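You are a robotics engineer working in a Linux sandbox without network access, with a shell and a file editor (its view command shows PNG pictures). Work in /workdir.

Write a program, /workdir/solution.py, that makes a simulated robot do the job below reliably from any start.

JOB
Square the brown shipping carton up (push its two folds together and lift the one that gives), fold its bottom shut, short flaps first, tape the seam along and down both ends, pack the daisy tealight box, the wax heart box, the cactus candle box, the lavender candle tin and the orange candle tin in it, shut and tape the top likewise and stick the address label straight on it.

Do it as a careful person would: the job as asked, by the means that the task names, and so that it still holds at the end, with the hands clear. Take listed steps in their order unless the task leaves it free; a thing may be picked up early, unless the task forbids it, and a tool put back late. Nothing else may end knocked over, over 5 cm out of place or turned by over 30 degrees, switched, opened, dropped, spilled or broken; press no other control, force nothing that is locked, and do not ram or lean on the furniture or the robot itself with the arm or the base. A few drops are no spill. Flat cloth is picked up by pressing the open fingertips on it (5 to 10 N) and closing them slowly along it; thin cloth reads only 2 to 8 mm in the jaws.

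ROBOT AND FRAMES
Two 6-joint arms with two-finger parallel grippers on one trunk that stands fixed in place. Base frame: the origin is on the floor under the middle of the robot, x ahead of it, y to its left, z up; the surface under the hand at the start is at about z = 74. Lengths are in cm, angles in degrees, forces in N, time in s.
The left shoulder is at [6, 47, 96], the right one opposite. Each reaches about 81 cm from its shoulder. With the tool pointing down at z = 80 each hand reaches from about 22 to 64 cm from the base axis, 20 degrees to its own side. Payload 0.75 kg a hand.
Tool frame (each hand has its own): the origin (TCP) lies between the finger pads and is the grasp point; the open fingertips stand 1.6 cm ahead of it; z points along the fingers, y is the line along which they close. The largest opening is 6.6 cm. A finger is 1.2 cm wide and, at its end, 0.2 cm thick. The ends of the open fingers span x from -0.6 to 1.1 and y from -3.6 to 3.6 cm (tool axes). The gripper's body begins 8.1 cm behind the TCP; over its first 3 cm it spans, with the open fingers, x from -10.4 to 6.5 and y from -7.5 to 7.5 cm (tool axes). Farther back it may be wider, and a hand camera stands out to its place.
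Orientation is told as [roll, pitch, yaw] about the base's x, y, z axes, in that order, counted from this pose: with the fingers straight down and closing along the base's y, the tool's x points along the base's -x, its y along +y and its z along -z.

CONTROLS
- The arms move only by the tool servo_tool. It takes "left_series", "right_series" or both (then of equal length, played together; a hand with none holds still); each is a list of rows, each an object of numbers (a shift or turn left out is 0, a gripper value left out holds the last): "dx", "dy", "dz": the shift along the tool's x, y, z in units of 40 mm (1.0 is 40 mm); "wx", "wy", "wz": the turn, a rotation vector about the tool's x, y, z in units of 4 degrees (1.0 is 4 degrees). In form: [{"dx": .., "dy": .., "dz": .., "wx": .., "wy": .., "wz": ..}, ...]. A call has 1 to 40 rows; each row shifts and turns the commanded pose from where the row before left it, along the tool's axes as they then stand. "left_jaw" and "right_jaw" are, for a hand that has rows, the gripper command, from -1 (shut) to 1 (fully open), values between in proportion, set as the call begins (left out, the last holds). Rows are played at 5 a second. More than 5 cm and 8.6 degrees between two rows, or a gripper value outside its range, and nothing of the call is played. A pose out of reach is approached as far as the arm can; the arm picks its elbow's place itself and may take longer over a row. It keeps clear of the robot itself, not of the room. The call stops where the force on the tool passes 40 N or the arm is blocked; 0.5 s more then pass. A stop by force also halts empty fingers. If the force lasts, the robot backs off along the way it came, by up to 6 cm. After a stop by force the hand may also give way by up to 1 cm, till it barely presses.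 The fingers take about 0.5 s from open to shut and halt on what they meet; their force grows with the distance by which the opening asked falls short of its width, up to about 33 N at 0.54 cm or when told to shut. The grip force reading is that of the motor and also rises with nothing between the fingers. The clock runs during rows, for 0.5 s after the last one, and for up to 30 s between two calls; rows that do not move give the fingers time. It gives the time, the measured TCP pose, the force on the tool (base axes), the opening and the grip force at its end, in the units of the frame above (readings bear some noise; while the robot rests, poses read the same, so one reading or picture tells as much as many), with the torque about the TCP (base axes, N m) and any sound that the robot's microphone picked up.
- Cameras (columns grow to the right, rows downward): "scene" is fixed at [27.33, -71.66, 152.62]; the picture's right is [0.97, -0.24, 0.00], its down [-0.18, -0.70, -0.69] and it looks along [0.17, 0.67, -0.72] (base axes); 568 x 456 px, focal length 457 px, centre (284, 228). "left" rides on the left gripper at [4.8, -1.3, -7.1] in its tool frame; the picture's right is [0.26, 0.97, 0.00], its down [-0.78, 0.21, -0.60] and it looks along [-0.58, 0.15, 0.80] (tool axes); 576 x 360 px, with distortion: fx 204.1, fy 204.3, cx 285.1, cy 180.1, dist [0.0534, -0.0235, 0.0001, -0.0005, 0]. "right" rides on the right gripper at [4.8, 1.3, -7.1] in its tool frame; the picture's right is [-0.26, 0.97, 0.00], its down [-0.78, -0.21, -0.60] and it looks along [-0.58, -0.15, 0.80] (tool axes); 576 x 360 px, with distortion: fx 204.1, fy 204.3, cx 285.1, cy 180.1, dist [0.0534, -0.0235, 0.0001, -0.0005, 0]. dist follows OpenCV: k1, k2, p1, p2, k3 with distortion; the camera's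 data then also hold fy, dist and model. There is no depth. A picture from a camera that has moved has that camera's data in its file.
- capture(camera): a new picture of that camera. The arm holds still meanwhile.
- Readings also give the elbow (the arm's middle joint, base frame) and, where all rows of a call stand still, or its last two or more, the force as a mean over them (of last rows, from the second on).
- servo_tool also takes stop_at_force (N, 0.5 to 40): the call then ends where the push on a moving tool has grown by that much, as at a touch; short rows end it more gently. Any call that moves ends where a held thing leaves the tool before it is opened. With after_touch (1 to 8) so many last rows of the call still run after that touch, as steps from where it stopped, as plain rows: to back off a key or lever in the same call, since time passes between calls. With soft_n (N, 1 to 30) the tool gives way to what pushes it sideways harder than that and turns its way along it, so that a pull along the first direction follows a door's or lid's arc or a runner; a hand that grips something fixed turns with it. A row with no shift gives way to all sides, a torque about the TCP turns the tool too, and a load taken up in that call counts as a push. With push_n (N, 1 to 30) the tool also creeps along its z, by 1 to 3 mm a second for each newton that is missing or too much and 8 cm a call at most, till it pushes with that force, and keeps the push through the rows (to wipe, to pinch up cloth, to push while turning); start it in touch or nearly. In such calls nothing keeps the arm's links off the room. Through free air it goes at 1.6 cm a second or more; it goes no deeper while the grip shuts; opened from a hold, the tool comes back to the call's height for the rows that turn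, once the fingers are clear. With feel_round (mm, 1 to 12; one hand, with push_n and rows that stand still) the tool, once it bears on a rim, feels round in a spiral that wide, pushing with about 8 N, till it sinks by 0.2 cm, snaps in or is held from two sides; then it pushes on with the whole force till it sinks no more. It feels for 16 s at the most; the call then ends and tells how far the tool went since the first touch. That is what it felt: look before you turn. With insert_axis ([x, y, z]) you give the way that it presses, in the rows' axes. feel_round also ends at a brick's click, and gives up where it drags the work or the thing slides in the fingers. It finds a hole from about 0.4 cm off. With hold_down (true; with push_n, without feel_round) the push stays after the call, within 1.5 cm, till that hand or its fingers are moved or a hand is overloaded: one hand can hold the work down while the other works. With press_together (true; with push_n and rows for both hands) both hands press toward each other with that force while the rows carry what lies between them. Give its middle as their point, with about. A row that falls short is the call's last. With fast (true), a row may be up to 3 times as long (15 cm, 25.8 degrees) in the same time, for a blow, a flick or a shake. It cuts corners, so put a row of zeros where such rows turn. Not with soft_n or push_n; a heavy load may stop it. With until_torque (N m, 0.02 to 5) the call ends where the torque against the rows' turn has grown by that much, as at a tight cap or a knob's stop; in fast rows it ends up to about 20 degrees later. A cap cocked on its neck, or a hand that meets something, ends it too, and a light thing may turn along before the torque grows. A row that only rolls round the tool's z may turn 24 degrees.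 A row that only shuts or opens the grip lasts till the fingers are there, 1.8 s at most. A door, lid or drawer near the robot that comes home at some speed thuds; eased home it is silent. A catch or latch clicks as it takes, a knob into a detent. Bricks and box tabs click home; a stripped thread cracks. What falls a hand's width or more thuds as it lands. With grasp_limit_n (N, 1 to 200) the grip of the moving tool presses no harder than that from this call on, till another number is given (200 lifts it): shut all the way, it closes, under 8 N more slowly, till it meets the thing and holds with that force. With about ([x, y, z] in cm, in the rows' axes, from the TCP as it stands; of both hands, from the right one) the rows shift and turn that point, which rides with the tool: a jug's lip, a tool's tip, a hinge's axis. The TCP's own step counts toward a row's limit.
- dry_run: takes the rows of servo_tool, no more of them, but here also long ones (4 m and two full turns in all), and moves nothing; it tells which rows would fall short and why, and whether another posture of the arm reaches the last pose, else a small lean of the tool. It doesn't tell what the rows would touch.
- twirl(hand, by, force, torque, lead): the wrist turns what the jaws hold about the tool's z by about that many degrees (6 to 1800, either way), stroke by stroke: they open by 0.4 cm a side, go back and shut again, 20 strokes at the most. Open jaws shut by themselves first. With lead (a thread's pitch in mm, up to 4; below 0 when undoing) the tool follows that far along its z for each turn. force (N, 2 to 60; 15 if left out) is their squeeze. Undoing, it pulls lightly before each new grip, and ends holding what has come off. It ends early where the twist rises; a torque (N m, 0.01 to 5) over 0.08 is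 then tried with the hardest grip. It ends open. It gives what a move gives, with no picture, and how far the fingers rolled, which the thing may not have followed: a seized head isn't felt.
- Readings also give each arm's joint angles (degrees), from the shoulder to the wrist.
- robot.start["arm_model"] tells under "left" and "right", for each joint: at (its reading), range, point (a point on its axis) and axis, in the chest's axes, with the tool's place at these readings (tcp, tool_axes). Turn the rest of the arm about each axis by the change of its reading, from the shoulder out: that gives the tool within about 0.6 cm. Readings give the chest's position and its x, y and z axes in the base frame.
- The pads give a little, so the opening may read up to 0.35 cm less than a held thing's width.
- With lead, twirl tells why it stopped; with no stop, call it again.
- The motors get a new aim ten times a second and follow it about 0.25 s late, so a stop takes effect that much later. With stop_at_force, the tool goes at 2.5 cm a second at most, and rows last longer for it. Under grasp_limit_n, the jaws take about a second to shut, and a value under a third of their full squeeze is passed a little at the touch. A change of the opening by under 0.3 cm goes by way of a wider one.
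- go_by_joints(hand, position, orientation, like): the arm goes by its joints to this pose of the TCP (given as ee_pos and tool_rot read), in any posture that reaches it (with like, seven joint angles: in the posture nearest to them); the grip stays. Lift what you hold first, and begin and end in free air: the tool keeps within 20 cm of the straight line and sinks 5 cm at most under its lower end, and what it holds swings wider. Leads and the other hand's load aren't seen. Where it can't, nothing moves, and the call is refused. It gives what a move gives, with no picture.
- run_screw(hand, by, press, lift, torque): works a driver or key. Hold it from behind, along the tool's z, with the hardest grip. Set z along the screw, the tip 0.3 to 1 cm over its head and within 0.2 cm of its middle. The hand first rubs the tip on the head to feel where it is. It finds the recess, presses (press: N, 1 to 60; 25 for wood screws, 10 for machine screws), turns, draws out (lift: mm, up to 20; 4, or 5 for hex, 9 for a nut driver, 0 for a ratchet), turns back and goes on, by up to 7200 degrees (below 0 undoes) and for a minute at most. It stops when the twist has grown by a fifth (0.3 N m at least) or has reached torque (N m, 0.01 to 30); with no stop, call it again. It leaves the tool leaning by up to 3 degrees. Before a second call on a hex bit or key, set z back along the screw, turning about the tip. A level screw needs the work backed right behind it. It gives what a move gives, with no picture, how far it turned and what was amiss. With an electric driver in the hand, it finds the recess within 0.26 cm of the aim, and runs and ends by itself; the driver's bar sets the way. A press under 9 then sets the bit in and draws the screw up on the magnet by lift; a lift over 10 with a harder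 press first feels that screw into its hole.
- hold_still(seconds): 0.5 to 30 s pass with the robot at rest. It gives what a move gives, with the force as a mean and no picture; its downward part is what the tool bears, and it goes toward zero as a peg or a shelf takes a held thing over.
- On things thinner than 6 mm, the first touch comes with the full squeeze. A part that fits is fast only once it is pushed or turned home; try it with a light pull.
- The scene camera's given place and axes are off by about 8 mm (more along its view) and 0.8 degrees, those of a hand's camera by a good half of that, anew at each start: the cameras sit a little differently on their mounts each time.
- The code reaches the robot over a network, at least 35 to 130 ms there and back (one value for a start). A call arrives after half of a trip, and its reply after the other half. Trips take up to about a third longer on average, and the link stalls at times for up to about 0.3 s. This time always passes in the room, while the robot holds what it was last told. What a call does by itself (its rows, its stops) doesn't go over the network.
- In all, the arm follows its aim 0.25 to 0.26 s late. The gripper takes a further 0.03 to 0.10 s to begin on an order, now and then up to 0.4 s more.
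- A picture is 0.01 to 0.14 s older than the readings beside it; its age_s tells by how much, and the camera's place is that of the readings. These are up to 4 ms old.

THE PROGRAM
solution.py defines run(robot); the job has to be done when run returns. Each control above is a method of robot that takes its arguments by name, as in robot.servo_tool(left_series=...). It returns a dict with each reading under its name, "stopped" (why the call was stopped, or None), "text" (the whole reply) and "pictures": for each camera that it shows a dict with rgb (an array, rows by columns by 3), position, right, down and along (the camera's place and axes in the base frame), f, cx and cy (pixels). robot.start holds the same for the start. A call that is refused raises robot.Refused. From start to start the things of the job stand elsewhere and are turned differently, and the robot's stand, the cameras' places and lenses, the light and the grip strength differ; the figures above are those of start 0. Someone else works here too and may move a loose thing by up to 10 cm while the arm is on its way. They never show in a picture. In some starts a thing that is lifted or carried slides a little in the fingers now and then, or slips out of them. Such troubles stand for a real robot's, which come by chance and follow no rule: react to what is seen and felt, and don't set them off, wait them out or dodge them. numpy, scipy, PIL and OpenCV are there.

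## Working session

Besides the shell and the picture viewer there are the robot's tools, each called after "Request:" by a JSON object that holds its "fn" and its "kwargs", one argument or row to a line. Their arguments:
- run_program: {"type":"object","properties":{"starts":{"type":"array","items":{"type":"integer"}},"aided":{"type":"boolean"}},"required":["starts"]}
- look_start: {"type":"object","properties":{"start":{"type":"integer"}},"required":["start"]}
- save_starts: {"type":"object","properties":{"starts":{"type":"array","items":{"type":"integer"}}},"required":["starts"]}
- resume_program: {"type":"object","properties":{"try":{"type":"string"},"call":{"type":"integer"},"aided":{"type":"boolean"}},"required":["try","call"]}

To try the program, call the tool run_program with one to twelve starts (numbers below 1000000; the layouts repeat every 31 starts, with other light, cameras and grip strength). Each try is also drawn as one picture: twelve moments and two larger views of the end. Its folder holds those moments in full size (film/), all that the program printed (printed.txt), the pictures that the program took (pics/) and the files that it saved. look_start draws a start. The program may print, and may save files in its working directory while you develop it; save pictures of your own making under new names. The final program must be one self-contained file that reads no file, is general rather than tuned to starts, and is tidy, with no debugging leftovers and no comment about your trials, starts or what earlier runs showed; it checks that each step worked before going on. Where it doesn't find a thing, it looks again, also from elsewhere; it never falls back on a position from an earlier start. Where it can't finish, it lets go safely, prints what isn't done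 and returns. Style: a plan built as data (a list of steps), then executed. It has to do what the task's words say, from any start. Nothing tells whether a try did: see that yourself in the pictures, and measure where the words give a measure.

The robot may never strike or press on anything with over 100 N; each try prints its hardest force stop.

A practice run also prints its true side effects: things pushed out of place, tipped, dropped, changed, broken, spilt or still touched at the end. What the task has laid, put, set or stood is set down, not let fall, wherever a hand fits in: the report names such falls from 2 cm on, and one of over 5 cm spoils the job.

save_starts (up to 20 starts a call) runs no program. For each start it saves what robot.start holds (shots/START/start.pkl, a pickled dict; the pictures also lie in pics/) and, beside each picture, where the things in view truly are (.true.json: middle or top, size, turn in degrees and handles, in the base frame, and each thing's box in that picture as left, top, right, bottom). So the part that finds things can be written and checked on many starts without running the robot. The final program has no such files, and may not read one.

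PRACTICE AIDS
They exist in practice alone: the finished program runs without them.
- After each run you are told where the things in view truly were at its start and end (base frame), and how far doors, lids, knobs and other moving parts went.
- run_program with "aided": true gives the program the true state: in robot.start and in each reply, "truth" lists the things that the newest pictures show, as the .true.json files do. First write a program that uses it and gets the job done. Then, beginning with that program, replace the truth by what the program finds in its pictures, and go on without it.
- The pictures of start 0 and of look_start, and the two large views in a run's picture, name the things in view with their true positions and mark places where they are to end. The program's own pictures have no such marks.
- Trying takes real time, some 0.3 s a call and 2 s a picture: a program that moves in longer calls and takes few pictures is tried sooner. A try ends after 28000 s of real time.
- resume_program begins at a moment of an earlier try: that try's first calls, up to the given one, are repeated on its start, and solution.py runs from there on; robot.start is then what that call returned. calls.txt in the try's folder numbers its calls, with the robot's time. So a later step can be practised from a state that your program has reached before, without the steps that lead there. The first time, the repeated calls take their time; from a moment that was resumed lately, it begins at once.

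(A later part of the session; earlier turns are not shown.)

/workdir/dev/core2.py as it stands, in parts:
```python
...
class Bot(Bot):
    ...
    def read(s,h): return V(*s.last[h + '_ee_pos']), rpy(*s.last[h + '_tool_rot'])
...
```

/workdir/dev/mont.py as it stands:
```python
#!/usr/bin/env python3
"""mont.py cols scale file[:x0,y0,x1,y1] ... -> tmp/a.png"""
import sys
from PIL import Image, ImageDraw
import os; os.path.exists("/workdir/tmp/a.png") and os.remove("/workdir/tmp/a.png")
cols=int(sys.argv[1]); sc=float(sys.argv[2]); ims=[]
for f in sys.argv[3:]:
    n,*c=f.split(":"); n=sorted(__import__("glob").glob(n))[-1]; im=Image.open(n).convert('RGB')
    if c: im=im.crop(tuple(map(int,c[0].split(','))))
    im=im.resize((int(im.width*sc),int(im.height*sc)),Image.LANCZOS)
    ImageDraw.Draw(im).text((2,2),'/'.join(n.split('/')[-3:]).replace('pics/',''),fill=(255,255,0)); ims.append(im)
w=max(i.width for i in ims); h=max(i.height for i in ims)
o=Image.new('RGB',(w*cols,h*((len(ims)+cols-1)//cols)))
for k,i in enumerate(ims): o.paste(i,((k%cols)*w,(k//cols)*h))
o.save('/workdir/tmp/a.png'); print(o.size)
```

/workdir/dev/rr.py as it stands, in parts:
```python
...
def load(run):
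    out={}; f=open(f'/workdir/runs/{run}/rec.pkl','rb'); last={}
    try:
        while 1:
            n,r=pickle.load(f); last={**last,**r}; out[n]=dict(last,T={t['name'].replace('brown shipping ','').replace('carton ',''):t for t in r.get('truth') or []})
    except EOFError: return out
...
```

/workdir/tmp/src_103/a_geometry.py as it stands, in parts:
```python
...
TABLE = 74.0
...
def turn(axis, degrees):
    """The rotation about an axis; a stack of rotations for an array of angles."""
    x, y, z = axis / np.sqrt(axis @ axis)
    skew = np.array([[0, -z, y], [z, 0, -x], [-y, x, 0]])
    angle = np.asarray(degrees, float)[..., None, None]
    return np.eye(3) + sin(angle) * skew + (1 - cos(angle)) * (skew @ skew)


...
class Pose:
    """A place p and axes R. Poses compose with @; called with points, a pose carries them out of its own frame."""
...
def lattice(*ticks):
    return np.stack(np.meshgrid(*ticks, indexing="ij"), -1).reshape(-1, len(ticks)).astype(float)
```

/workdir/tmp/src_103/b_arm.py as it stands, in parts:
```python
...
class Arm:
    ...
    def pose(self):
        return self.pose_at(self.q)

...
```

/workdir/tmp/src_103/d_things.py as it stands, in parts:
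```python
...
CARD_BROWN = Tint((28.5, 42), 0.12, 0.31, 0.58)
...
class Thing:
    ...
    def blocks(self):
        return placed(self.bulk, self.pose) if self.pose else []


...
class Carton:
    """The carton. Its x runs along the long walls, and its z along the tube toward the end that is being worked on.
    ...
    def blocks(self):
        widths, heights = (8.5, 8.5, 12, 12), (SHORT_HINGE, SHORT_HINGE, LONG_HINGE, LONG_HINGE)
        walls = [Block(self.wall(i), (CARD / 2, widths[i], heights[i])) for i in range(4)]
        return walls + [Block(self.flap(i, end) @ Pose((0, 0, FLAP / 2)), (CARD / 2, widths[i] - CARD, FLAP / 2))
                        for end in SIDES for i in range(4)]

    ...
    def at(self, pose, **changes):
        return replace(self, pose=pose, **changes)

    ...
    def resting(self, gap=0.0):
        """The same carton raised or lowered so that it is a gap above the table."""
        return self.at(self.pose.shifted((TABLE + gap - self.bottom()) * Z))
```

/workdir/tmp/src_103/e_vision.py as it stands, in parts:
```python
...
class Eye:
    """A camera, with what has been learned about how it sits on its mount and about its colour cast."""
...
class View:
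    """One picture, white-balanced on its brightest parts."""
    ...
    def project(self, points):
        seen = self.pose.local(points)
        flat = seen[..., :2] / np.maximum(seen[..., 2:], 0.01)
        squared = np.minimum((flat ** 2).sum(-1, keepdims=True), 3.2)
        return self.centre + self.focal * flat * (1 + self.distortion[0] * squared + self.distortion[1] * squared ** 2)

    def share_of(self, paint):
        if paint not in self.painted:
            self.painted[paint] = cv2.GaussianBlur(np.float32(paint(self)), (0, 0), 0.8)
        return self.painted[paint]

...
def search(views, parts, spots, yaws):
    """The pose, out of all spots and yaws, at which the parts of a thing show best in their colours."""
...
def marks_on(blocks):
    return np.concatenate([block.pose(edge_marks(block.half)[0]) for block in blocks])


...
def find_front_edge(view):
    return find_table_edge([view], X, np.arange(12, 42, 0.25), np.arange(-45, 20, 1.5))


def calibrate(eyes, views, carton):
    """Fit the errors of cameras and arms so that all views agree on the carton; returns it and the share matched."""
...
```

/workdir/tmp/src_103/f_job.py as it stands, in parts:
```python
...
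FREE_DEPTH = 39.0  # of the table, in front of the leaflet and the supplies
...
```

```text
truly, at the start (base frame, cm): brown shipping carton middle [37.3, -20.1, 74.2], turned -65.0 degrees; daisy tealight box middle [39.7, 14.1, 75.2], turned -81.0 degrees; brown shipping carton inside top [33.2, -22.0, 82.8], turned -65.0 degrees; wax heart box middle [29.7, 13.4, 75.3], turned 89.0 degrees; cactus candle box middle [31.8, 1.4, 76.0], turned 94.0 degrees; lavender candle tin middle [45.3, 2.0, 75.9], turned 132.0 degrees; orange candle tin middle [48.6, 14.5, 75.9], turned -14.0 degrees; address label middle [60.1, 4.8, 81.5], turned -126.0 degrees; brown shipping carton left wall middle [35.8, -16.9, 74.9], turned to 2.0 degrees (shut 90.0, open 0.0); brown shipping carton left bottom flap middle [27.6, -20.7, 74.9], turned to 0.0 degrees (shut 90.0, open 0.0); brown shipping carton front bottom flap middle [28.7, -24.0, 74.2], turned to 0.0 degrees (shut 90.0, open 0.0); brown shipping carton left top flap middle [43.9, -13.1, 74.9], turned to 0.0 degrees (shut 90.0, open 0.0); brown shipping carton front top flap middle [45.8, -16.2, 74.2], turned to 0.0 degrees (shut 90.0, open 0.0); brown shipping carton back wall middle [44.4, -35.5, 75.2], turned to 178.0 degrees (shut 90.0, open 0.0); brown shipping carton back bottom flap middle [35.9, -39.5, 75.2], turned to 0.0 degrees (shut 90.0, open 0.0); brown shipping carton back top flap middle [52.9, -31.6, 75.2], turned to 0.0 degrees (shut 90.0, open 0.0)
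truly, at the end (base frame, cm): brown shipping carton middle [45.4, -11.4, 79.2], turned -49.0 degrees; address label middle [34.9, -18.8, 84.5], turned -138.0 degrees; brown shipping carton right top flap middle [44.1, -23.1, 83.9], turned to 90.0 degrees (shut 90.0, open 0.0); red tape gun middle [47.8, -55.1, 76.9], turned 4.0 degrees; brown shipping carton back top flap middle [35.6, -20.1, 84.3], turned to 90.3 degrees (shut 90.0, open 0.0); brown shipping carton right wall middle [47.0, -26.3, 79.2], turned to 89.9 degrees (shut 90.0, open 0.0); brown shipping carton back wall middle [32.4, -22.9, 79.2], turned to 90.1 degrees (shut 90.0, open 0.0); brown shipping carton front top flap middle [42.2, -14.3, 84.3], turned to 90.2 degrees (shut 90.0, open 0.0); brown shipping carton left top flap middle [33.7, -11.3, 83.9], turned to 90.0 degrees (shut 90.0, open 0.0)
truly, parts that move: brown shipping carton left wall turns from 90 (shut) to 0 (open) degrees: 2 at the start, 2 to 135 on the way, 89.9 at the end; brown shipping carton left bottom flap turns from 90 (shut) to 0 (open) degrees: 0 at the start, 0 to 147.7 on the way, 89.7 at the end; brown shipping carton front bottom flap turns from 90 (shut) to 0 (open) degrees: 0 at the start, 0 to 90.8 on the way, 90.1 at the end; brown shipping carton left top flap turns from 90 (shut) to 0 (open) degrees: 0 at the start, -0.1 to 141.4 on the way, 90 at the end; brown shipping carton front top flap turns from 90 (shut) to 0 (open) degrees: 0 at the start, -81.7 to 90.3 on the way, 90.2 at the end; brown shipping carton back wall turns from 90 (shut) to 0 (open) degrees: 178 at the start, 45 to 178 on the way, 90.1 at the end; brown shipping carton back bottom flap turns from 90 (shut) to 0 (open) degrees: 0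 at the start, 0 to 90.8 on the way, 90 at the end; brown shipping carton back top flap turns from 90 (shut) to 0 (open) degrees: 0 at the start, -90 to 90.3 on the way, 90.3 at the end

start 207: the program ran to its end; ended at 1485 s after 716 calls; force stops 0; side effects: none; picture: runs/104_start207/film.png
truly, at the start (base frame, cm): daisy tealight box middle [40.4, 10.0, 75.2], turned 85.0 degrees; brown shipping carton inside top [46.7, -18.0, 82.8], turned -96.0 degrees; wax heart box middle [30.9, 9.6, 75.3], turned -54.0 degrees; cactus candle box middle [32.2, -2.2, 76.0], turned -49.0 degrees; lavender candle tin middle [47.1, -1.5, 75.9], turned -106.0 degrees; orange candle tin middle [51.3, 14.8, 75.9], turned 28.0 degrees; address label middle [55.8, 3.0, 81.5], turned -90.0 degrees; brown shipping carton left bottom flap middle [42.6, -14.1, 74.9], turned to 0.0 degrees (shut 90.0, open 0.0); brown shipping carton front bottom flap middle [41.8, -17.5, 74.2], turned to 0.0 degrees (shut 90.0, open 0.0); brown shipping carton left wall middle [51.5, -15.0, 74.9], turned to 2.0 degrees (shut 90.0, open 0.0); brown shipping carton back bottom flap middle [40.1, -34.4, 75.2], turned to 0.0 degrees (shut 90.0, open 0.0); brown shipping carton right bottom flap middle [40.1, -38.0, 74.5], turned to -0.0 degrees (shut 90.0, open 0.0); brown shipping carton back wall middle [49.4, -35.4, 75.2], turned to 178.0 degrees (shut 90.0, open 0.0); brown shipping carton left top flap middle [60.4, -15.9, 74.9], turned to 0.0 degrees (shut 90.0, open 0.0); brown shipping carton front top flap middle [60.5, -19.5, 74.2], turned to 0.0 degrees (shut 90.0, open 0.0); brown shipping carton right wall middle [49.0, -38.9, 74.5], turned to 2.0 degrees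 (shut 90.0, open 0.0)
truly, at the end (base frame, cm): brown shipping carton middle [46.9, -11.5, 79.2], turned -49.0 degrees; address label middle [36.1, -18.6, 84.5], turned -138.0 degrees; brown shipping carton back top flap middle [37.1, -20.0, 84.3], turned to 90.3 degrees (shut 90.0, open 0.0); brown shipping carton left top flap middle [35.2, -11.3, 83.9], turned to 90.0 degrees (shut 90.0, open 0.0); brown shipping carton back wall middle [33.8, -22.9, 79.2], turned to 89.9 degrees (shut 90.0, open 0.0); brown shipping carton front top flap middle [43.7, -14.3, 84.3], turned to 90.2 degrees (shut 90.0, open 0.0); brown shipping carton right top flap middle [45.6, -23.1, 83.9], turned to 90.0 degrees (shut 90.0, open 0.0); brown shipping carton left wall middle [32.3, -8.0, 79.2], turned to 90.1 degrees (shut 90.0, open 0.0); brown shipping carton right wall middle [48.4, -26.3, 79.2], turned to 90.1 degrees (shut 90.0, open 0.0)
truly, parts that move: brown shipping carton left bottom flap turns from 90 (shut) to 0 (open) degrees: 0 at the start, 0 to 155.8 on the way, 89.8 at the end; brown shipping carton front bottom flap turns from 90 (shut) to 0 (open) degrees: 0 at the start, 0 to 90.5 on the way, 90.1 at the end; brown shipping carton left wall turns from 90 (shut) to 0 (open) degrees: 2 at the start, 2 to 135 on the way, 90.1 at the end; brown shipping carton back bottom flap turns from 90 (shut) to 0 (open) degrees: 0 at the start, 0 to 90.5 on the way, 90 at the end; brown shipping carton right bottom flap turns from 90 (shut) to 0 (open) degrees: -0 at the start, -0 to 150.2 on the way, 89.8 at the end; brown shipping carton back wall turns from 90 (shut) to 0 (open) degrees: 178 at the start, 45 to 178 on the way, 89.9 at the end; brown shipping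 carton left top flap turns from 90 (shut) to 0 (open) degrees: 0 at the start, 0 to 141.3 on the way, 90 at the end; brown shipping carton front top flap turns from 90 (shut) to 0 (open) degrees: 0 at the start, -84.7 to 90.3 on the way, 90.2 at the end

start 208: the program ran to its end; ended at 1405 s after 681 calls; force stops 0; side effects: none; picture: runs/104_start208/film.png
truly, at the start (base frame, cm): brown shipping carton middle [42.4, -0.6, 74.2], turned -91.0 degrees; daisy tealight box middle [42.6, 29.7, 75.2], turned -119.0 degrees; brown shipping carton inside top [37.9, -0.5, 82.8], turned -91.0 degrees; wax heart box middle [32.7, 27.5, 75.3], turned 169.0 degrees; cactus candle box middle [35.4, 17.6, 76.0], turned 12.0 degrees; lavender candle tin middle [44.1, 18.1, 75.9], turned 27.0 degrees; orange candle tin middle [60.9, 29.1, 75.9], turned 97.0 degrees; address label middle [57.5, 16.8, 81.5], turned -94.0 degrees; brown shipping carton left bottom flap middle [33.5, 3.1, 74.9], turned to 0.0 degrees (shut 90.0, open 0.0); brown shipping carton front bottom flap middle [33.0, -0.4, 74.2], turned to 0.0 degrees (shut 90.0, open 0.0); brown shipping carton left wall middle [42.5, 2.9, 74.9], turned to 2.0 degrees (shut 90.0, open 0.0); brown shipping carton back bottom flap middle [32.7, -17.4, 75.2], turned to 0.0 degrees (shut 90.0, open 0.0); brown shipping carton back wall middle [42.1, -17.6, 75.2], turned to 178.0 degrees (shut 90.0, open 0.0); brown shipping carton left top flap middle [51.5, 2.8, 74.9], turned to 0.0 degrees (shut 90.0, open 0.0); brown shipping carton front top flap middle [51.8, -0.8, 74.2], turned to 0.0 degrees (shut 90.0, open 0.0); label feeder middle [60.1, 16.6, 77.7], turned -94.0 degrees
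truly, at the end (base frame, cm): brown shipping carton middle [47.2, -10.9, 79.2], turned -49.0 degrees; address label middle [36.1, -18.0, 84.5], turned -139.0 degrees; brown shipping carton back top flap middle [37.3, -19.4, 84.3], turned to 90.2 degrees (shut 90.0, open 0.0); brown shipping carton left top flap middle [35.5, -10.6, 83.9], turned to 90.0 degrees (shut 90.0, open 0.0); brown shipping carton back wall middle [34.0, -22.2, 79.2], turned to 90.1 degrees (shut 90.0, open 0.0); brown shipping carton front top flap middle [43.9, -13.7, 84.3], turned to 90.2 degrees (shut 90.0, open 0.0); brown shipping carton left wall middle [32.7, -7.3, 79.2], turned to 89.9 degrees (shut 90.0, open 0.0); brown shipping carton right top flap middle [45.7, -22.6, 83.9], turned to 90.0 degrees (shut 90.0, open 0.0); brown shipping carton right wall middle [48.5, -25.8, 79.2], turned to 89.9 degrees (shut 90.0, open 0.0)
truly, parts that move: brown shipping carton left bottom flap turns from 90 (shut) to 0 (open) degrees: 0 at the start, 0 to 150.1 on the way, 89.7 at the end; brown shipping carton front bottom flap turns from 90 (shut) to 0 (open) degrees: 0 at the start, 0 to 90.4 on the way, 90 at the end; brown shipping carton left wall turns from 90 (shut) to 0 (open) degrees: 2 at the start, 2 to 135 on the way, 89.9 at the end; brown shipping carton back bottom flap turns from 90 (shut) to 0 (open) degrees: 0 at the start, 0 to 90.4 on the way, 90 at the end; brown shipping carton back wall turns from 90 (shut) to 0 (open) degrees: 178 at the start, 45 to 178 on the way, 90.1 at the end; brown shipping carton left top flap turns from 90 (shut) to 0 (open) degrees: 0 at the start, 0 to 141.4 on the way, 90 at the end; brown shipping carton front top flap turns from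 90 (shut) to 0 (open) degrees: 0 at the start, -88.2 to 90.3 on the way, 90.2 at the end; brown shipping carton right bottom flap turns from 90 (shut) to 0 (open) degrees: -0 at the start, -0 to 150.7 on the way, 89.7 at the end
```

```bash
cd /workdir && dev/tr 104 | grep -v "TEXT\|^wall" | cut -c1-230; cut -c1-220 runs/104_start204/log.txt | head -70
```

```text
#### runs/104_start197
FINISHED
#### runs/104_start198
FINISHED
#### runs/104_start199
FINISHED
#### runs/104_start200
FINISHED
#### runs/104_start201
  [313 t=688.5 step 14:] #323 !!TROUBLE a finger has come down on the wax heart box pack/hand_over/shift_good/pick_up d=[-0.1 -0.2 -0] dyaw=-1 tilt 90 lW 88 B:?,?,?,? T:0,0,-46,-50
FINISHED
#### runs/104_start202
FINISHED
#### runs/104_start203
  [459 t=993.1 step 16:] #470 !!TROUBLE a move ended early: stopped in row 5 (right hand): the held thing left the tool; the commanded pose is now the measured one pack/pick_up/move/stroke/play d=[-0.5 0.2 -0] dyaw=0 tilt 90 lW 89
FINISHED
#### runs/104_start204
  [726 t=1542.1 step 28:] #4 !!TROUBLE the flat carton is not to be seen learn_arms/spot_flat_carton d=[2.3 1.3 0] dyaw=1 tilt 0 B:?,?,?,0 T:?,?,?,0
  [726 t=1542.1 step 28:] #6 !!TROUBLE the flat carton is not to be seen learn_arms/spot_flat_carton d=[2.4 1.2 0] dyaw=0 tilt 0 B:?,?,?,0 T:?,?,?,0
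  [726 t=1542.1 step 28:] #40 !!TROUBLE the flat carton is not to be seen learn_arms/spot_flat_carton d=[2.3 1.1 0] dyaw=1 tilt 0 rW 2 B:?,0,?,0 T:?,0,?,0
  [726 t=1542.1 step 28:] #42 !!TROUBLE the flat carton is not to be seen learn_arms/spot_flat_carton d=[2.4 1.2 0] dyaw=0 tilt 0 rW 2 B:?,0,?,0 T:?,0,?,0
FAILED calibrate the arms on the flat carton
#### runs/104_start205
FINISHED
#### runs/104_start206
  [232 t=525.2 step 11:] #250 !!TROUBLE a move ended early: stopped in row 5 (left hand) turn_upright/carry/together/stroke/play d=[-0.3 0.7 -0] dyaw=-1 tilt 90 lW 90 rW 90 B:94,95,90,90 T:0,0,?,?
  [407 t=850.6 step 14:] #426 !!TROUBLE the wax heart box has been moved pack/pick_up/hover_over d=[0.2 1.1 -0] dyaw=0 tilt 90 lW 90 B:?,91,90,90 T:0,?,-46,-51
  [550 t=1108.5 step 17:] #569 !!TROUBLE the orange candle tin has been moved pack/pick_up/hover_over d=[0 1.1 -0] dyaw=-1 tilt 90 lW 90 B:?,90,90,90 T:0,?,-46,-51
FINISHED
#### runs/104_start207
FINISHED
#### runs/104_start208
FINISHED
#4 !!TROUBLE the flat carton is not to be seen learn_arms/spot_flat_carton  d=[2.3 1.3 0. ] dyaw=1 tilt 0 B:?,?,?,0 T:?,?,?,0
#6 !!TROUBLE the flat carton is not to be seen learn_arms/spot_flat_carton  d=[2.4 1.2 0. ] dyaw=0 tilt 0 B:?,?,?,0 T:?,?,?,0
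#40 !!TROUBLE the flat carton is not to be seen learn_arms/spot_flat_carton  d=[2.3 1.1 0. ] dyaw=1 tilt 0 rW 2 B:?,-0,?,0 T:?,-0,?,0
#42 !!TROUBLE the flat carton is not to be seen learn_arms/spot_flat_carton  d=[2.4 1.2 0. ] dyaw=0 tilt 0 rW 2 B:?,-0,?,0 T:?,-0,?,0
FAILED calibrate the arms on the flat carton
wall 67 cpu 4
```

```bash
cd /workdir && cat src/f_job.py
```

```text
# ---------------------------------------------------------------------------------------------------------------------
# What the robot knows of the job, and how it keeps that up to date
# ---------------------------------------------------------------------------------------------------------------------

FREE_DEPTH = 39.0  # of the table, in front of the leaflet and the supplies
REST_POSTURES = lattice(range(0, 81, 10), (-28,), (112,), (0,), (70,), (0,))


class Job:
    def __init__(self, robot):
        self.body = Body(robot)
        self.left, self.right = self.body.arms
        self.scene = Eye("scene")
        self.eyes = {arm: Eye(arm.name, arm) for arm in self.body.arms}
        self.lookout = vec(*robot.start["pictures"]["scene"]["position"])
        self.edge = find_front_edge(View(self.scene, robot.start["pictures"]["scene"], robot.start))
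        self.left_edge = 50.0
        self.carton = None
        self.gun, self.feeder, self.label, self.goods = tape_gun(), label_feeder(), address_label(), goods()
        self.wanted = [self.feeder, *self.goods]  # the things that are still to be fetched
        self.held = {}   # for each hand, the thing that it holds
        self.homes = {}  # for each thing that has been picked up, the tool's way down to where it was
        self.gun_home = None  # where the tape gun lay at first
        self.unexplored = []  # where the things that have not been found yet may stand
        self.calibrated = False

    def obstacles(self, *without):
        leaflet = Pose((self.edge + FREE_DEPTH, -17, TABLE), turn(Y, 30)) @ Pose((10, 0, 20))
        fixtures = [TABLE_TOP, PLATFORM, *PEDESTALS, Block(leaflet, (10, 28, 22)),
                    Block(Pose((self.edge + FREE_DEPTH + 14, -85, TABLE)), (15, 21, 22)),
                    Block(Pose((50, -95, TABLE)), (30, 22, 6)), *self.unexplored]
        without = (None, *without, *self.held.values())
        things = [thing for thing in (self.carton, *self.standing()) if thing not in without]
        return [block for block in fixtures if block not in without] + [b for thing in things for b in thing.blocks()]

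    def table_spots(self):
        return lattice(self.edge + np.arange(1, FREE_DEPTH + 14, 1.4), np.arange(-70, self.left_edge, 1.4), (TABLE,))

    def look(self, *arms, scene=True):
        eyes = [self.scene] * scene + [self.eyes[arm] for arm in arms]
        return [View(eye, self.body.robot.capture(camera=eye.name)["pictures"][eye.name], self.body.reading)
                for eye in eyes]

    def shadow(self, arm, q, target):
        """For a stack of joint angles, how much around a target the arm hides from the scene camera."""
        centres, radii = arm.hull(q, arm.hand_balls(WIDE))
        rays = unit(target + lattice(*[(-12, 0, 12)] * 2, (-4, 8)) - self.lookout)
        offsets = centres - self.lookout
        aside = (offsets ** 2).sum(-1, keepdims=True) - (offsets @ rays.T) ** 2
        return (aside < (radii[:, None] + 1) ** 2).any(1).mean(1)

    def rest(self, *arms):
        """Fold arms away, out of the scene camera's sight of the work."""
        for arm in arms:
            cost = self.shadow(arm, REST_POSTURES, vec(self.edge + 18, -12, TABLE + 4)) + REST_POSTURES[:, 0] / 1000
            if np.abs(REST_POSTURES[cost.argmin()] - arm.q).max() > 5:
                self.body.travel(arm, REST_POSTURES[cost.argmin()], self.obstacles())

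    def outlooks(self, arm, target, distance):
        """Joint angles, and tool attitudes, from which the hand's camera sees a target past its fingers."""
        attitudes = ATTITUDES[ATTITUDES[:, 2, 2] < -0.45][::3]
        q, stretch = arm.solve(target - attitudes @ vec(0.28 * (10 - distance), 0, distance), attitudes)
        kept = np.flatnonzero(arm.comfort(q, stretch) > 1)
        if len(kept):
            kept = kept[self.body.clearance(arm, q[kept], self.obstacles(), WIDE) > 4]
        return q[kept], attitudes[kept]

    def face(self, arm, target, distance=20, swerve=0, side=Z):
        """Turn a hand's camera on a target: from a side of it, and about swerve degrees off the present direction."""
        for farther in (0, 6, 14, 25):
            q, attitudes = self.outlooks(arm, target, distance + farther)
            if len(q):
                cost = (np.abs(angle_between(attitudes, arm.pose.R) - swerve) / 200 + attitudes[..., 2] @ side
                        + np.abs(q - arm.q).max(1) / 600 + self.shadow(arm, q, target))
                self.body.travel(arm, q[cost.argmin()], self.obstacles())
                if arm.opening != WIDE and not len(arm.load):
                    self.body.set_jaws(arm, WIDE)
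                return

    def standing(self):
        return [thing for thing in (self.gun, self.feeder, *self.goods) if thing.pose]

    def screened(self, views, thing):
        """The views, knowing that the other things may hide this one."""
        screens = [block for other in (self.carton, *self.standing()) if other is not thing for block in other.blocks()]
        return [view.past(screens) for view in views]

    def is_gone(self, thing, views):
        """Whether one of the views shows that a thing is not where it is thought to be."""
        blocks, paint = thing.parts[0]
        return any(view.votes(paint, thing.pose(core_of(blocks))).mean() < -0.6 for view in self.screened(views, thing))

    def confirm(self, thing, arm):
        """A last look with a hand that is about to take a thing."""
        if self.is_gone(thing, self.look(arm, scene=False)):
            raise Trouble(f"the {thing.name} has been moved")

    def find(self, thing, views):
        """Bring the pose of a thing up to date; where the views do not show it, look again from elsewhere."""
        def look_at(point):
            arm = self.left if point[1] > -5 and thing is not self.gun else self.right
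            self.face(arm, point, swerve=50)
            return self.screened(self.look(arm), thing)

        spots = self.table_spots() + thing.height * Z
        spots = spots[gap_to(self.obstacles(TABLE_TOP, thing, *self.unexplored), spots[:, None], 0) > 0.5]
        if thing is not self.gun:
            spots = spots[spots[:, 1] > self.gun.pose.p[1]]  # beyond the gun lie the supplies, in like colours
        spots[self.carton.surrounds(spots)] += FLOOR * Z
        near = spots[np.linalg.norm(spots - thing.pose.p, axis=1) < 14] if thing.pose else spots
        sweep = [thing.pose.p] if thing.pose else []
        sweep += [vec(self.edge + ahead, y, TABLE) for y in ((-55, -30) if thing is self.gun else (15, -10))
                  for ahead in (12, 30)]
        for target in (None, *sweep):
            views, options = (self.screened(views, thing), near) if target is None else (look_at(target), spots)
            likeliest = search(views, thing.parts, options, thing.yaws)
            if pose := fit_thing(views, thing, likeliest) or find_thing(look_at(likeliest.p), thing, options):
                thing.pose = pose
                return
        raise Trouble(f"the {thing.name} is not to be seen")

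    def survey_carton(self, swerve=0, outward=0.0):
        """Step back from the carton and measure it with all cameras: from above, or from out beyond its ends."""
        for change in (swerve, 50, 50):
            for arm in self.body.arms:
                pose = self.carton.pose
                self.face(arm, pose(-4 * arm.sign, 0, 0), 26, change, Z - outward * arm.sign * pose.R[:, 0])
            views = self.look(*self.body.arms)
            if carton := find_carton(views, self.carton):
                self.carton = carton
                return views
        raise Trouble("the carton is not to be seen in the shape that it should have")

    def confirm_carton(self):
        """A last look, past the hands that are about to touch it, to see that the carton is still in its place."""
        views, expected = self.look(*self.body.arms), self.carton.pose
        carton = find_carton(views, self.carton)
        if not carton:
            matched, carton = fit_carton(views, self.carton, 0)
            if matched < 0.2:
                raise Trouble("the carton is not to be seen")
        if np.linalg.norm(carton.pose.p - expected.p) > 1.2 or angle_between(carton.pose.R, expected.R) > 5:
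            self.carton = carton
            raise Trouble("the carton has been moved")


def spot_flat_carton(job):
    """Find the flat carton, its bottom flaps toward the robot, with the scene camera."""
    flat = Carton(Pose(R=turn(X, -90)), skew=88)
    views = job.look()
    spots = job.table_spots()[::2] + (flat.resting().pose.p[2] - TABLE) * Z
    rough = search(views, [(flat.blocks(), CARD_BROWN)], spots, range(48, 133, 6))
    job.carton, matched = calibrate([job.scene], views, flat.at(rough @ flat.pose))
    if matched < 0.6:
        raise Trouble("the flat carton is not to be seen")
    return views


def learn_arms(job):
    """Picture the flat carton from many sides with each hand, and learn from that where hands and cameras truly are."""
    job.rest(job.right, job.left)
    views, seen_at = spot_flat_carton(job), job.carton.pose
    job.unexplored = [Block(level(*seen_at(side * 57, 0, 0)[:2], TABLE, seen_at.yaw), (40, 60, 7.6)) for side in SIDES]
    for arm in job.body.arms:
        options = [job.outlooks(arm, seen_at(along, 0, 0), distance) for along in (-8, 8) for distance in (15, 24)]
        q, attitudes = (np.concatenate(column) for column in zip(*options))
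        chosen = [np.abs(q[:, 5]).argmin()]
        while len(chosen) < 7:
            chosen.append(np.min([angle_between(attitudes, attitudes[index]) + 0.3 * np.abs(q - q[index])[:, :5].sum(1)
                                  for index in chosen], 0).argmax())
        while chosen:
            chosen.sort(key=lambda index: np.abs(q[index] - arm.q).max())
            job.body.travel(arm, q[chosen.pop(0)], job.obstacles(), WIDE)
            views += job.look(arm, scene=False)
        job.rest(arm)
    spot_flat_carton(job)
    if np.linalg.norm(job.carton.pose(12, 0, 0) - seen_at(12, 0, 0)) > 0.6:
        raise Trouble("the carton has been moved")
    job.carton, matched = calibrate([job.scene, *job.eyes.values()], views, job.carton)
    job.edge = find_front_edge(views[0])
    for arm in job.body.arms:
        job.body.anchor(arm)
    log('   cal', round(matched, 2), job.edge, *(np.r_[a.zero_error, a.base_error].round(1) for a in job.body.arms))
    if matched < 0.75:
        raise Trouble("the pictures of the carton do not agree")
    job.calibrated = True


def survey_table(job):
    """Find the tape gun, the label feeder and the goods."""
    if job.right not in job.held:
        job.face(job.right, vec(job.edge + 20, -52, TABLE))
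        job.find(job.gun, job.look(job.right))
    job.rest(job.right)
    views = job.look()
    for ahead in (14, 30) if job.wanted else ():
        job.face(job.left, vec(job.edge + ahead, 14, TABLE), 22, swerve=40)
        views += job.look(job.left, scene=False)
    if job.unexplored:
        job.left_edge = find_table_edge(views, Y, np.arange(50, 10, -0.25), job.edge + np.arange(2, 45))
        log('   left edge', job.left_edge)
    for thing in job.wanted:
        if thing not in job.held.values():
            job.find(thing, views)
    job.unexplored = []
```

```bash
cd /workdir && cat src/e_vision.py; ls runs/104_start204/*_s.png; python3 dev/mont.py 3 1 runs/104_start204/c004_s.png runs/104_start204/c008_s.png runs/104_start204/c040_s.png
```

```text
# ---------------------------------------------------------------------------------------------------------------------
# Seeing
# ---------------------------------------------------------------------------------------------------------------------

class Eye:
    """A camera, with what has been learned about how it sits on its mount and about its colour cast."""

    def __init__(self, name, arm=None):
        self.name, self.arm = name, arm
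        self.mount_error = Pose()
        self.casts = []


class View:
    """One picture, white-balanced on its brightest parts."""

    def __init__(self, eye, picture, reading):
        self.eye = eye
        self.focal = vec(picture["f"], picture.get("fy", picture["f"]))
        self.centre = vec(picture["cx"], picture["cy"]) - 0.5
        self.distortion = picture.get("dist", (0, 0))[:2]
        self.mount = Pose(picture["position"], axes_along(vec(*picture["along"]), vec(*picture["down"])))
        if eye.arm:
            self.joints = np.delete(reading[f"{eye.name}_joint angles"], 2)
            self.mount = Arm(eye.name).pose_at(self.joints).inverse() @ self.mount
        rgb = cv2.GaussianBlur(np.float32(picture["rgb"]), (0, 0), 0.7)
        some = rgb[::4, ::4].reshape(-1, 3)
        ranked = some[np.argsort(some.min(1))]
        white = np.median(ranked[int(0.86 * len(some)):int(0.96 * len(some))], 0) + 1
        eye.casts.append(white / white.mean())
        rgb /= np.median(eye.casts, 0) * max(white.mean(), 150)
        self.hue, self.saturation, self.value = cv2.split(cv2.cvtColor(rgb, cv2.COLOR_RGB2HSV))
        dark = np.float32(self.value < 0.48)
        blueness = cv2.blur((rgb[..., 2] - rgb[..., 0]) * dark, (7, 7)) / (cv2.blur(self.value * dark, (7, 7)) + 0.02)
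        self.bluish = cv2.dilate(np.uint8(blueness > 0.06), np.ones((5, 5)))
        dull = np.uint8(dark * (cv2.blur(self.saturation * self.value, (3, 3)) < 0.04) * (1 - self.bluish))
        self.hidden = cv2.dilate(cv2.morphologyEx(dull, cv2.MORPH_OPEN, np.ones((4, 4))), np.ones((5, 5)))
        self.painted, self.screens = {}, []

    def past(self, screens):
        """The same view, taking what lies behind some blocks as hidden."""
        view = copy.copy(self)
        view.screens = screens
        return view

    def in_sight(self, points):
        eye = self.pose.p
        return ~np.any([block.pierced(eye, points, 0.98) for block in self.screens], 0)

    @property
    def pose(self):
        arm = self.eye.arm
        carrier = arm.pose_at(self.joints + arm.zero_error) if arm else Pose()
        return carrier @ self.mount @ self.eye.mount_error

    def project(self, points):
        seen = self.pose.local(points)
        flat = seen[..., :2] / np.maximum(seen[..., 2:], 0.01)
        squared = np.minimum((flat ** 2).sum(-1, keepdims=True), 3.2)
        return self.centre + self.focal * flat * (1 + self.distortion[0] * squared + self.distortion[1] * squared ** 2)

    def share_of(self, paint):
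        if paint not in self.painted:
            self.painted[paint] = cv2.GaussianBlur(np.float32(paint(self)), (0, 0), 0.8)
        return self.painted[paint]

    def votes(self, paint, points):
        """1 where points show in a colour, -1 where they do not, 0 where they are hidden or out of the picture."""
        share = self.share_of(paint)
        ballot = np.where(self.hidden & (share < 0.5), 0, 2 * share - 1)
        return sample(ballot, self.project(points), order=0) * self.in_sight(points)


def sample(image, pixels, order=1, outside=0):
    return map_coordinates(image, [pixels[..., 1], pixels[..., 0]], order=order, cval=outside)


def core_of(blocks):
    """A few points spread through the inside of blocks."""
    return np.concatenate([block.pose(lattice(*((-0.8, 0, 0.8) if half > 1.7 else (0,) for half in block.half))
                                      * block.half) for block in blocks])


def search(views, parts, spots, yaws):
    """The pose, out of all spots and yaws, at which the parts of a thing show best in their colours."""
    promise = sum(view.votes(parts[0][1], spots) for view in views)
    spots = spots[(promise > 0) | (np.arange(len(spots)) == promise.argmax())]
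    scores = np.zeros((len(yaws), len(spots)))
    for blocks, paint in parts:
        points = core_of(blocks)
        for view in views:
            for score, yaw in zip(scores, yaws):
                score += view.votes(paint, spots[:, None] + points @ turn(Z, yaw).T).mean(1)
    yaw, spot = np.unravel_index(scores.argmax(), scores.shape)
    return level(*spots[spot], yaws[yaw])


@functools.lru_cache(maxsize=None)
def edge_marks(half):
    """Points along the edges of a block, and the directions of these edges."""
    points, directions = [], []
    for axis in np.flatnonzero(np.array(half) > 0.5):
        count = int(np.clip(3 * half[axis], 2, 14))
        ticks = [np.linspace(-1, 1, 2 * count + 1)[1::2] if other == axis else SIDES for other in range(3)]
        points.append(lattice(*ticks) * half)
        directions.append(np.tile(np.eye(3)[axis], (4 * count, 1)))
    return np.concatenate(points), np.concatenate(directions)


def marks_on(blocks):
    return np.concatenate([block.pose(edge_marks(block.half)[0]) for block in blocks])


class Outline:
    """The marks on the outline of some blocks in a view, each matched with the nearby edge of their colour."""

    def __init__(self, view, blocks, paint, reach):
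        self.view, camera = view, view.pose
        points = marks_on(blocks)
        directions = np.concatenate([edge_marks(block.half)[1] @ block.pose.R.T for block in blocks])
        across = unit(np.cross(directions, points - camera.p))
        probes = points + vec(-0.6, -0.03, 0.03, 0.6)[:, None, None] * across
        covered = np.any([block.pierced(camera.p, probes) for block in blocks], 0)
        outward = 1.0 * (covered[1] & ~covered[2:].any(0)) - (covered[2] & ~covered[:2].any(0))
        pixels = view.project(points)
        index = np.flatnonzero((outward != 0) & (sample(view.hidden, pixels, 0, 1) == 0) & view.in_sight(points))
        points, pixels = points[index], pixels[index]
        normals = unit((view.project(points + 0.01 * directions[index]) - pixels)[:, ::-1] * (1, -1))
        scales = ((view.project(points + 0.01 * (outward[:, None] * across)[index]) - pixels) * normals).sum(1) * 100
        normals, scales = normals * np.sign(scales)[:, None], np.abs(scales)
        steps = np.linspace(-1, 1, 41) * np.maximum(reach * scales, 3)[:, None]
        line = pixels[:, None] + steps[..., None] * normals[:, None]
        blur = (np.maximum(steps[:, -1] / 12, 1.8)[:, None] * normals)[:, None]
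        drop = sample(view.share_of(paint), line - blur) - sample(view.share_of(paint), line + blur)
        drop *= sample(view.hidden, line + blur, 0, 1) == 0
        best = (drop * (1 - 0.4 * np.abs(np.linspace(-1, 1, 41)))).argmax(1)
        peak = np.maximum(drop - 0.3, 0) * (np.abs(steps - steps[np.arange(len(best)), best, None])
                                            <= np.maximum(steps[:, -1:] / 8, 3))
        found = peak.max(1, initial=0) > 0.1
        edges = (line * peak[..., None]).sum(1)[found] / peak.sum(1)[found, None]
        self.expected = len(index)
        self.index, self.edges, self.gauge = index[found], edges, (normals / scales[:, None])[found]

    def misfit(self, marks):
        return ((self.view.project(marks[self.index]) - self.edges) * self.gauge).sum(1)


def refine(views, model, spread, reaches=(2, 1.2, 0.7, 0.5)):
    """Fit outlines to the pictures. model(x) gives painted parts; x is thought to lie within about spread of zero.

    Returns x, its remaining uncertainty, and the share of the visible outline that was found where it should be.
    """
    x, spread = np.zeros(len(spread)), vec(*spread)
    for reach in reaches:
        outlines = [[Outline(view, blocks, paint, reach) for view in views] for blocks, paint in model(x * spread)]

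        def misfit(guess):
            marks = [marks_on(blocks) for blocks, _ in model(guess * spread)]
            return np.concatenate([outline.misfit(points) for part, points in zip(outlines, marks) for outline in part])

        errors = misfit(x)
        slopes = np.array([(misfit(x + 0.01 * nudge) - errors) * 100 for nudge in np.eye(len(x))]).T
        step = np.zeros(len(x))
        for tolerance in reach * vec(1, 0.6, 0.4, 0.3, 0.3):
            weighted = slopes.T / (1 + ((errors + slopes @ step) / tolerance) ** 2) ** 2 / 0.3 ** 2
            certainty = weighted @ slopes + np.eye(len(x))
            step = -np.linalg.solve(certainty, weighted @ errors + x)
        x = x + step
    matched = (np.abs(misfit(x)) < 0.35).sum() / max(sum(outline.expected for part in outlines for outline in part), 12)
    return x * spread, np.sqrt(np.diag(np.linalg.inv(certainty))) * spread, matched


def nudged(pose, x):
    """A pose shifted on the table by x[0] and x[1] and turned by x[2]."""
    return Pose(pose.p + (x[0], x[1], 0), turn(Z, x[2]) @ pose.R)


def around(point, span, step=1.2):
    ticks = np.arange(-span, span + 0.01, step)
    return point + lattice(ticks, ticks, (0,))


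def fit_thing(views, thing, rough):
    """The exact pose of a thing, if it stands near a rough one, or else None."""
    def model(x):
        return [(placed(blocks, nudged(rough, x)), paint) for blocks, paint in thing.parts]

    x, doubt, matched = refine(views, model, (2, 2, 15 * (len(thing.yaws) > 1)))
    pose = nudged(rough, x)
    votes = [np.array([view.votes(paint, pose(core_of(blocks))) for view in views]) for blocks, paint in thing.parts]
    shown = np.mean([(part > 0).any(0).sum() / max(part.any(0).sum(), 0.6 * part.shape[1]) for part in votes])
    log('   find', thing.name[:6], pose.p[:2].round(1), round(pose.yaw), doubt, round(matched, 2), round(shown, 2))
    return pose if matched > 0.45 and doubt[:2].max() < 0.35 and shown > 0.7 else None


def find_thing(views, thing, spots):
    """The pose of a thing that stands near one of the spots, or None."""
    return fit_thing(views, thing, search(views, thing.parts, spots, thing.yaws))


def fit_carton(views, carton, span):
    """How well a carton shows within a span of where it is expected, and its place, skew and flaps there."""
    pose = carton.pose
    if span:
        parts = [(carton.at(Pose(R=pose.R)).blocks(), CARD_BROWN)]
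        pose = search(views, parts, around(pose.p, span, 1.5), range(-30, 31, 6)) @ Pose(R=pose.R)
    loose = max(carton.upper + carton.lower) < 60

    def shaped(x):
        return carton.at(nudged(pose, x), skew=carton.skew + x[3], upper=tuple(carton.upper + x[4:])).resting()

    flaps = [(carton.standing and not carton.taped) * (2 if angle > 85 else 5) for angle in carton.upper]
    x, doubt, matched = refine(views, lambda x: [(shaped(x).blocks(), CARD_BROWN)],
                               (2, 2, 6, 10 * (loose and carton.skew < 85), *flaps), (3, 2, 1.2, 0.7, 0.5))
    log('   carton', span, shaped(x).pose.p[:2].round(1), round(shaped(x).pose.yaw), round(shaped(x).skew), np.round(shaped(x).upper), doubt[:2].max().round(2), round(matched, 2))
    return matched * (doubt[:2].max() < 0.3 and doubt[2] < 1.5), shaped(x)


def other_shapes(carton):
    """How else the empty carton may have come to lie or stand."""
    if max(carton.upper + carton.lower) > 20:
        return [carton.rolled(90)] if carton.taped and carton.lower == STRAIGHT else []
    heading = level(*carton.pose.p, carton.pose.yaw)
    return [Carton(heading @ Pose(R=turn(X, roll)), skew).resting()
            for roll, skews in ((-90, (88, 72, 50, 25, 0)), (0, (22, 0))) for skew in skews]


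def find_carton(views, carton):
    """The carton as the views show it, or None. Another place than the expected one has to fit clearly better."""
    fits = [fit_carton(views, carton, 0)]
    if fits[0][0] < 0.7:
        fits += [fit_carton(views, shape, 15) for shape in (carton, *other_shapes(carton))]
    matched, found = max(fits, key=lambda fit: fit[0] - 0.15 * (np.linalg.norm(fit[1].pose.p - carton.pose.p) > 2))
    return found if matched > 0.55 else None


def find_table_edge(views, axis, inward, along):
    """Of the ticks that run inward on an axis, the one at which the bright table top begins, all along the edge."""
    points = inward[:, None, None] * axis + along[:, None] * (X + Y - axis) + TABLE * Z
    rise = np.diff([sample(view.share_of(paper), view.project(points), outside=np.nan) for view in views], axis=1)
    return inward[np.convolve(np.nansum(np.maximum(rise, 0), (0, 2)), np.ones(3), "same").argmax()]


def find_front_edge(view):
    return find_table_edge([view], X, np.arange(12, 42, 0.25), np.arange(-45, 20, 1.5))


def calibrate(eyes, views, carton):
    """Fit the errors of cameras and arms so that all views agree on the carton; returns it and the share matched."""
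    panels = carton.at(Pose(R=carton.pose.R)).blocks()
    scene_mount, hand_mount = [0.8, 0.8, 1.2] + [0.8] * 3, [0.45] * 3 + [0.4] * 3
    spread, joints, base = [3, 3, 5], [0.8, 0.5, 0.5, 3, 3, 3], [0.8, 0.8, 0.3]
    for eye in eyes:
        spread += hand_mount + joints + base if eye.arm else scene_mount

    def model(x):
        rest = x[3:]
        for eye in eyes:
            eye.mount_error, rest = Pose(rest[:3], from_rotvec(rest[3:6])), rest[6:]
            if eye.arm:
                eye.arm.zero_error, eye.arm.base_error, rest = rest[:6], rest[6:9], rest[9:]
        return [(placed(panels, nudged(Pose(carton.pose.p), x)), CARD_BROWN)]

    x, _, matched = refine(views, model, spread, (4, 3, 2, 1.2, 0.7, 0.5))
    return carton.at(nudged(carton.pose, x)), matched


runs/104_start204/c003_s.png
runs/104_start204/c004_s.png
runs/104_start204/c005_s.png
runs/104_start204/c006_s.png
runs/104_start204/c007_s.png
runs/104_start204/c039_s.png
runs/104_start204/c040_s.png
runs/104_start204/c041_s.png
runs/104_start204/c042_s.pngTraceback (most recent call last):
  File "/workdir/dev/mont.py", line 8, in <module>
    n,*c=f.split(":"); n=sorted(__import__("glob").glob(n))[-1]; im=Image.open(n).convert('RGB')
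                         ~~~~~~~~~~~~~~~~~~~~~~~~~~~~~~~~~~^^^^
IndexError: list index out of range
```

View /workdir/tmp/a.png

```text
The path /workdir/tmp/a.png does not exist. Please provide a valid path.
```

```bash
cd /workdir && cat dev/rr.py; grep -n "CARD_BROWN =" -B12 -A6 src/d_things.py; cat > tmp/t1.py <<'E'
exec(open('/workdir/dev/rr.py').read())
run='104_start204'; R=load(run)
ims=[]
for n in (3,4,5,6,7,39,40,41,42):
    d=f'/workdir/runs/{run}'
    pic=json.load(open(f'{d}/c{n:03d}_s.json')); pic['rgb']=cv2.imread(f'{d}/c{n:03d}_s.png')[...,::-1]
    eye=Eye('scene'); v=View(eye,pic,None)
    edge=find_front_edge(v)
    flat = Carton(Pose(R=turn(X, -90)), skew=88)
    spots=lattice(edge + np.arange(1, FREE_DEPTH + 14, 1.4), np.arange(-70, 50, 1.4), (TABLE,))[::2] + (flat.resting().pose.p[2] - TABLE) * Z
    rough = search([v], [(flat.blocks(), CARD_BROWN)], spots, range(48, 133, 6))
    c,m=calibrate([eye],[v],flat.at(rough@flat.pose))
    print(n,edge,rough.p.round(1),round(rough.yaw),c.pose.p.round(1),round(c.pose.yaw),round(m,2))
    if n in(4,):
        im=cv2.imread(f'{d}/c{n:03d}_s.png')
        for p in v.project(marks_on(c.blocks())): cv2.circle(im,tuple(int(a) for a in p),1,(0,255,0))
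        ims+=[im,cv2.cvtColor(np.uint8(v.share_of(CARD_BROWN)*200+v.hidden*55),cv2.COLOR_GRAY2BGR)]
cv2.imwrite('/workdir/tmp/a.png',np.hstack(ims))
E
python3 tmp/t1.py
```

```text
"""offline helpers: load(run) -> dict n->reading ; job_at(run,n)"""
import sys,os,glob,pickle; sys.dont_write_bytecode=True
os.makedirs('/workdir/tmp/off',exist_ok=True); os.chdir('/workdir/tmp/off')
for f in sorted(glob.glob('/workdir/src/*.py'))+['/workdir/dev/harness.py']: exec(compile(open(f).read(),f,'exec'))
log=print
def load(run):
    out={}; f=open(f'/workdir/runs/{run}/rec.pkl','rb'); last={}
    try:
        while 1:
            n,r=pickle.load(f); last={**last,**r}; out[n]=dict(last,T={t['name'].replace('brown shipping ','').replace('carton ',''):t for t in r.get('truth') or []})
    except EOFError: return out
class Dummy: Refused=KeyError
def job_at(run,n=None):
    n=n or int(sorted(glob.glob(f'/workdir/runs/{run}/st*.pkl'))[-1][-7:-4]); return restore(Dummy(),run,n)[0]
def view(job,run,n,R=None):
    f=glob.glob(f'/workdir/runs/{run}/c{n:03d}_?.png')[0]; eye={'s':job.scene,'l':job.eyes[job.left],'r':job.eyes[job.right]}[f[-5]]
    return View(eye,dict(json.load(open(f[:-3]+'json')),rgb=cv2.imread(f)[...,::-1]),(R or load(run))[n])
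def draw(v,parts,size=300,reach=.6):
    hsv=cv2.merge([v.hue,v.saturation,v.value]); im=np.clip(cv2.cvtColor(hsv,cv2.COLOR_HSV2BGR)*215,0,255)
    m=np.dstack([v.hidden*120.,v.share_of(parts[0][1])*255,v.share_of(parts[0][1])*255]); P=np.concatenate([v.project(marks_on(b)) for b,_ in parts])
    P=np.clip(P,0,im.shape[1::-1]); c=(P.min(0)+P.max(0))/2; k=size/((P.max(0)-P.min(0)).max()*1.2+20); A=np.c_[np.eye(2)*k,size/2-c*k]
    im,m=[cv2.warpAffine(np.uint8(i),A,(size,size)) for i in(im,m)]
    for b,p in parts:
        o=Outline(v,b,p,reach)
        for q in v.project(marks_on(b)): cv2.circle(im,tuple(np.int32(np.clip(q*k+A[:,2],-9,9999)).tolist()),0,(255,0,0),-1)
        for q in o.edges: cv2.circle(m,tuple(np.int32(q*k+A[:,2]).tolist()),1,(0,0,255),-1)
    return np.hstack([im,m])
def sheet(ims,cols=3):
    ims=ims+[ims[0]*0]*(-len(ims)%cols); cv2.imwrite('/workdir/tmp/a.png',np.vstack([np.hstack(ims[i:i+cols]) for i in range(0,len(ims),cols)]))
def cview(job,run,n,mounts):
    """a view from a clean run's pics/, joints by IK; mounts: name -> nominal mount from a dev view"""
    f=glob.glob(f'/workdir/runs/{run}/pics/{n:03d}_*.png')[0]; name=f.split('_')[-1][:-4]; pic=dict(json.load(open(f[:-3]+'json')),rgb=cv2.imread(f)[...,::-1])
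    if name=='scene': return View(job.scene,pic,{})
    arm=Arm(name); cam=Pose(pic['position'],axes_along(vec(*pic['along']),vec(*pic['down']))); tool=cam@mounts[name].inverse()
    q=arm.solve(tool.p,tool.R)[0]
    return View(job.eyes[getattr(job,name)],pic,{f'{name}_joint angles':np.insert(q,2,0)})
53-def paper(view):
54-    share = np.clip((view.value - 0.45) / 0.4, 0, 1) * np.clip((0.3 - view.saturation) / 0.2, 0, 1)
55-    return cv2.morphologyEx(share, cv2.MORPH_CLOSE, np.ones((5, 5)))
56-
57-
58-def orange(view):
59-    """Deeper than the card's brown and, in shade, redder than card and tape; or paled by glare close to that."""
60-    deep = np.float32(Tint((15, 38), 0.47, 0.55)(view) * ((view.value > 0.9) | (view.hue < 20.5 + 10 * view.value)))
61-    glare = (view.value > 0.85) & (cv2.dilate(deep, np.ones((25, 25))) > 0.9)
62-    return np.maximum(deep, glare * Tint((15, 30.5), 0.1, 0.2)(view))
63-
64-
65:CARD_BROWN = Tint((28.5, 42), 0.12, 0.31, 0.58)
66-GUN_RED = Tint((-14, 14), 0.19, 0.5)
67-
68-
69-def cuboid(length, width, height, middle=(0, 0, 0)):
70-    return [Block(Pose(middle), (length / 2, width / 2, height / 2))]
71-
3 23.25 [ 42.4 -22.4  74.6] 96 [ 42.2 -22.9  74.6] 97 0.56
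4 23.25 [ 42.4 -22.4  74.6] 96 [ 42.3 -23.1  74.6] 98 0.48
5 23.25 [ 42.4 -22.4  74.6] 96 [ 42.3 -23.   74.6] 98 0.47
6 23.25 [ 42.4 -22.4  74.6] 96 [ 42.3 -23.   74.6] 98 0.48
7 23.25 [ 42.4 -22.4  74.6] 96 [ 42.2 -22.9  74.6] 97 0.56
39 23.25 [ 42.4 -22.4  74.6] 96 [ 42.2 -22.9  74.6] 97 0.52
40 23.25 [ 42.4 -22.4  74.6] 96 [ 42.3 -23.   74.6] 98 0.48
41 23.25 [ 42.4 -22.4  74.6] 96 [ 42.3 -23.   74.6] 98 0.47
42 23.25 [ 42.4 -22.4  74.6] 96 [ 42.3 -23.1  74.6] 98 0.48
```

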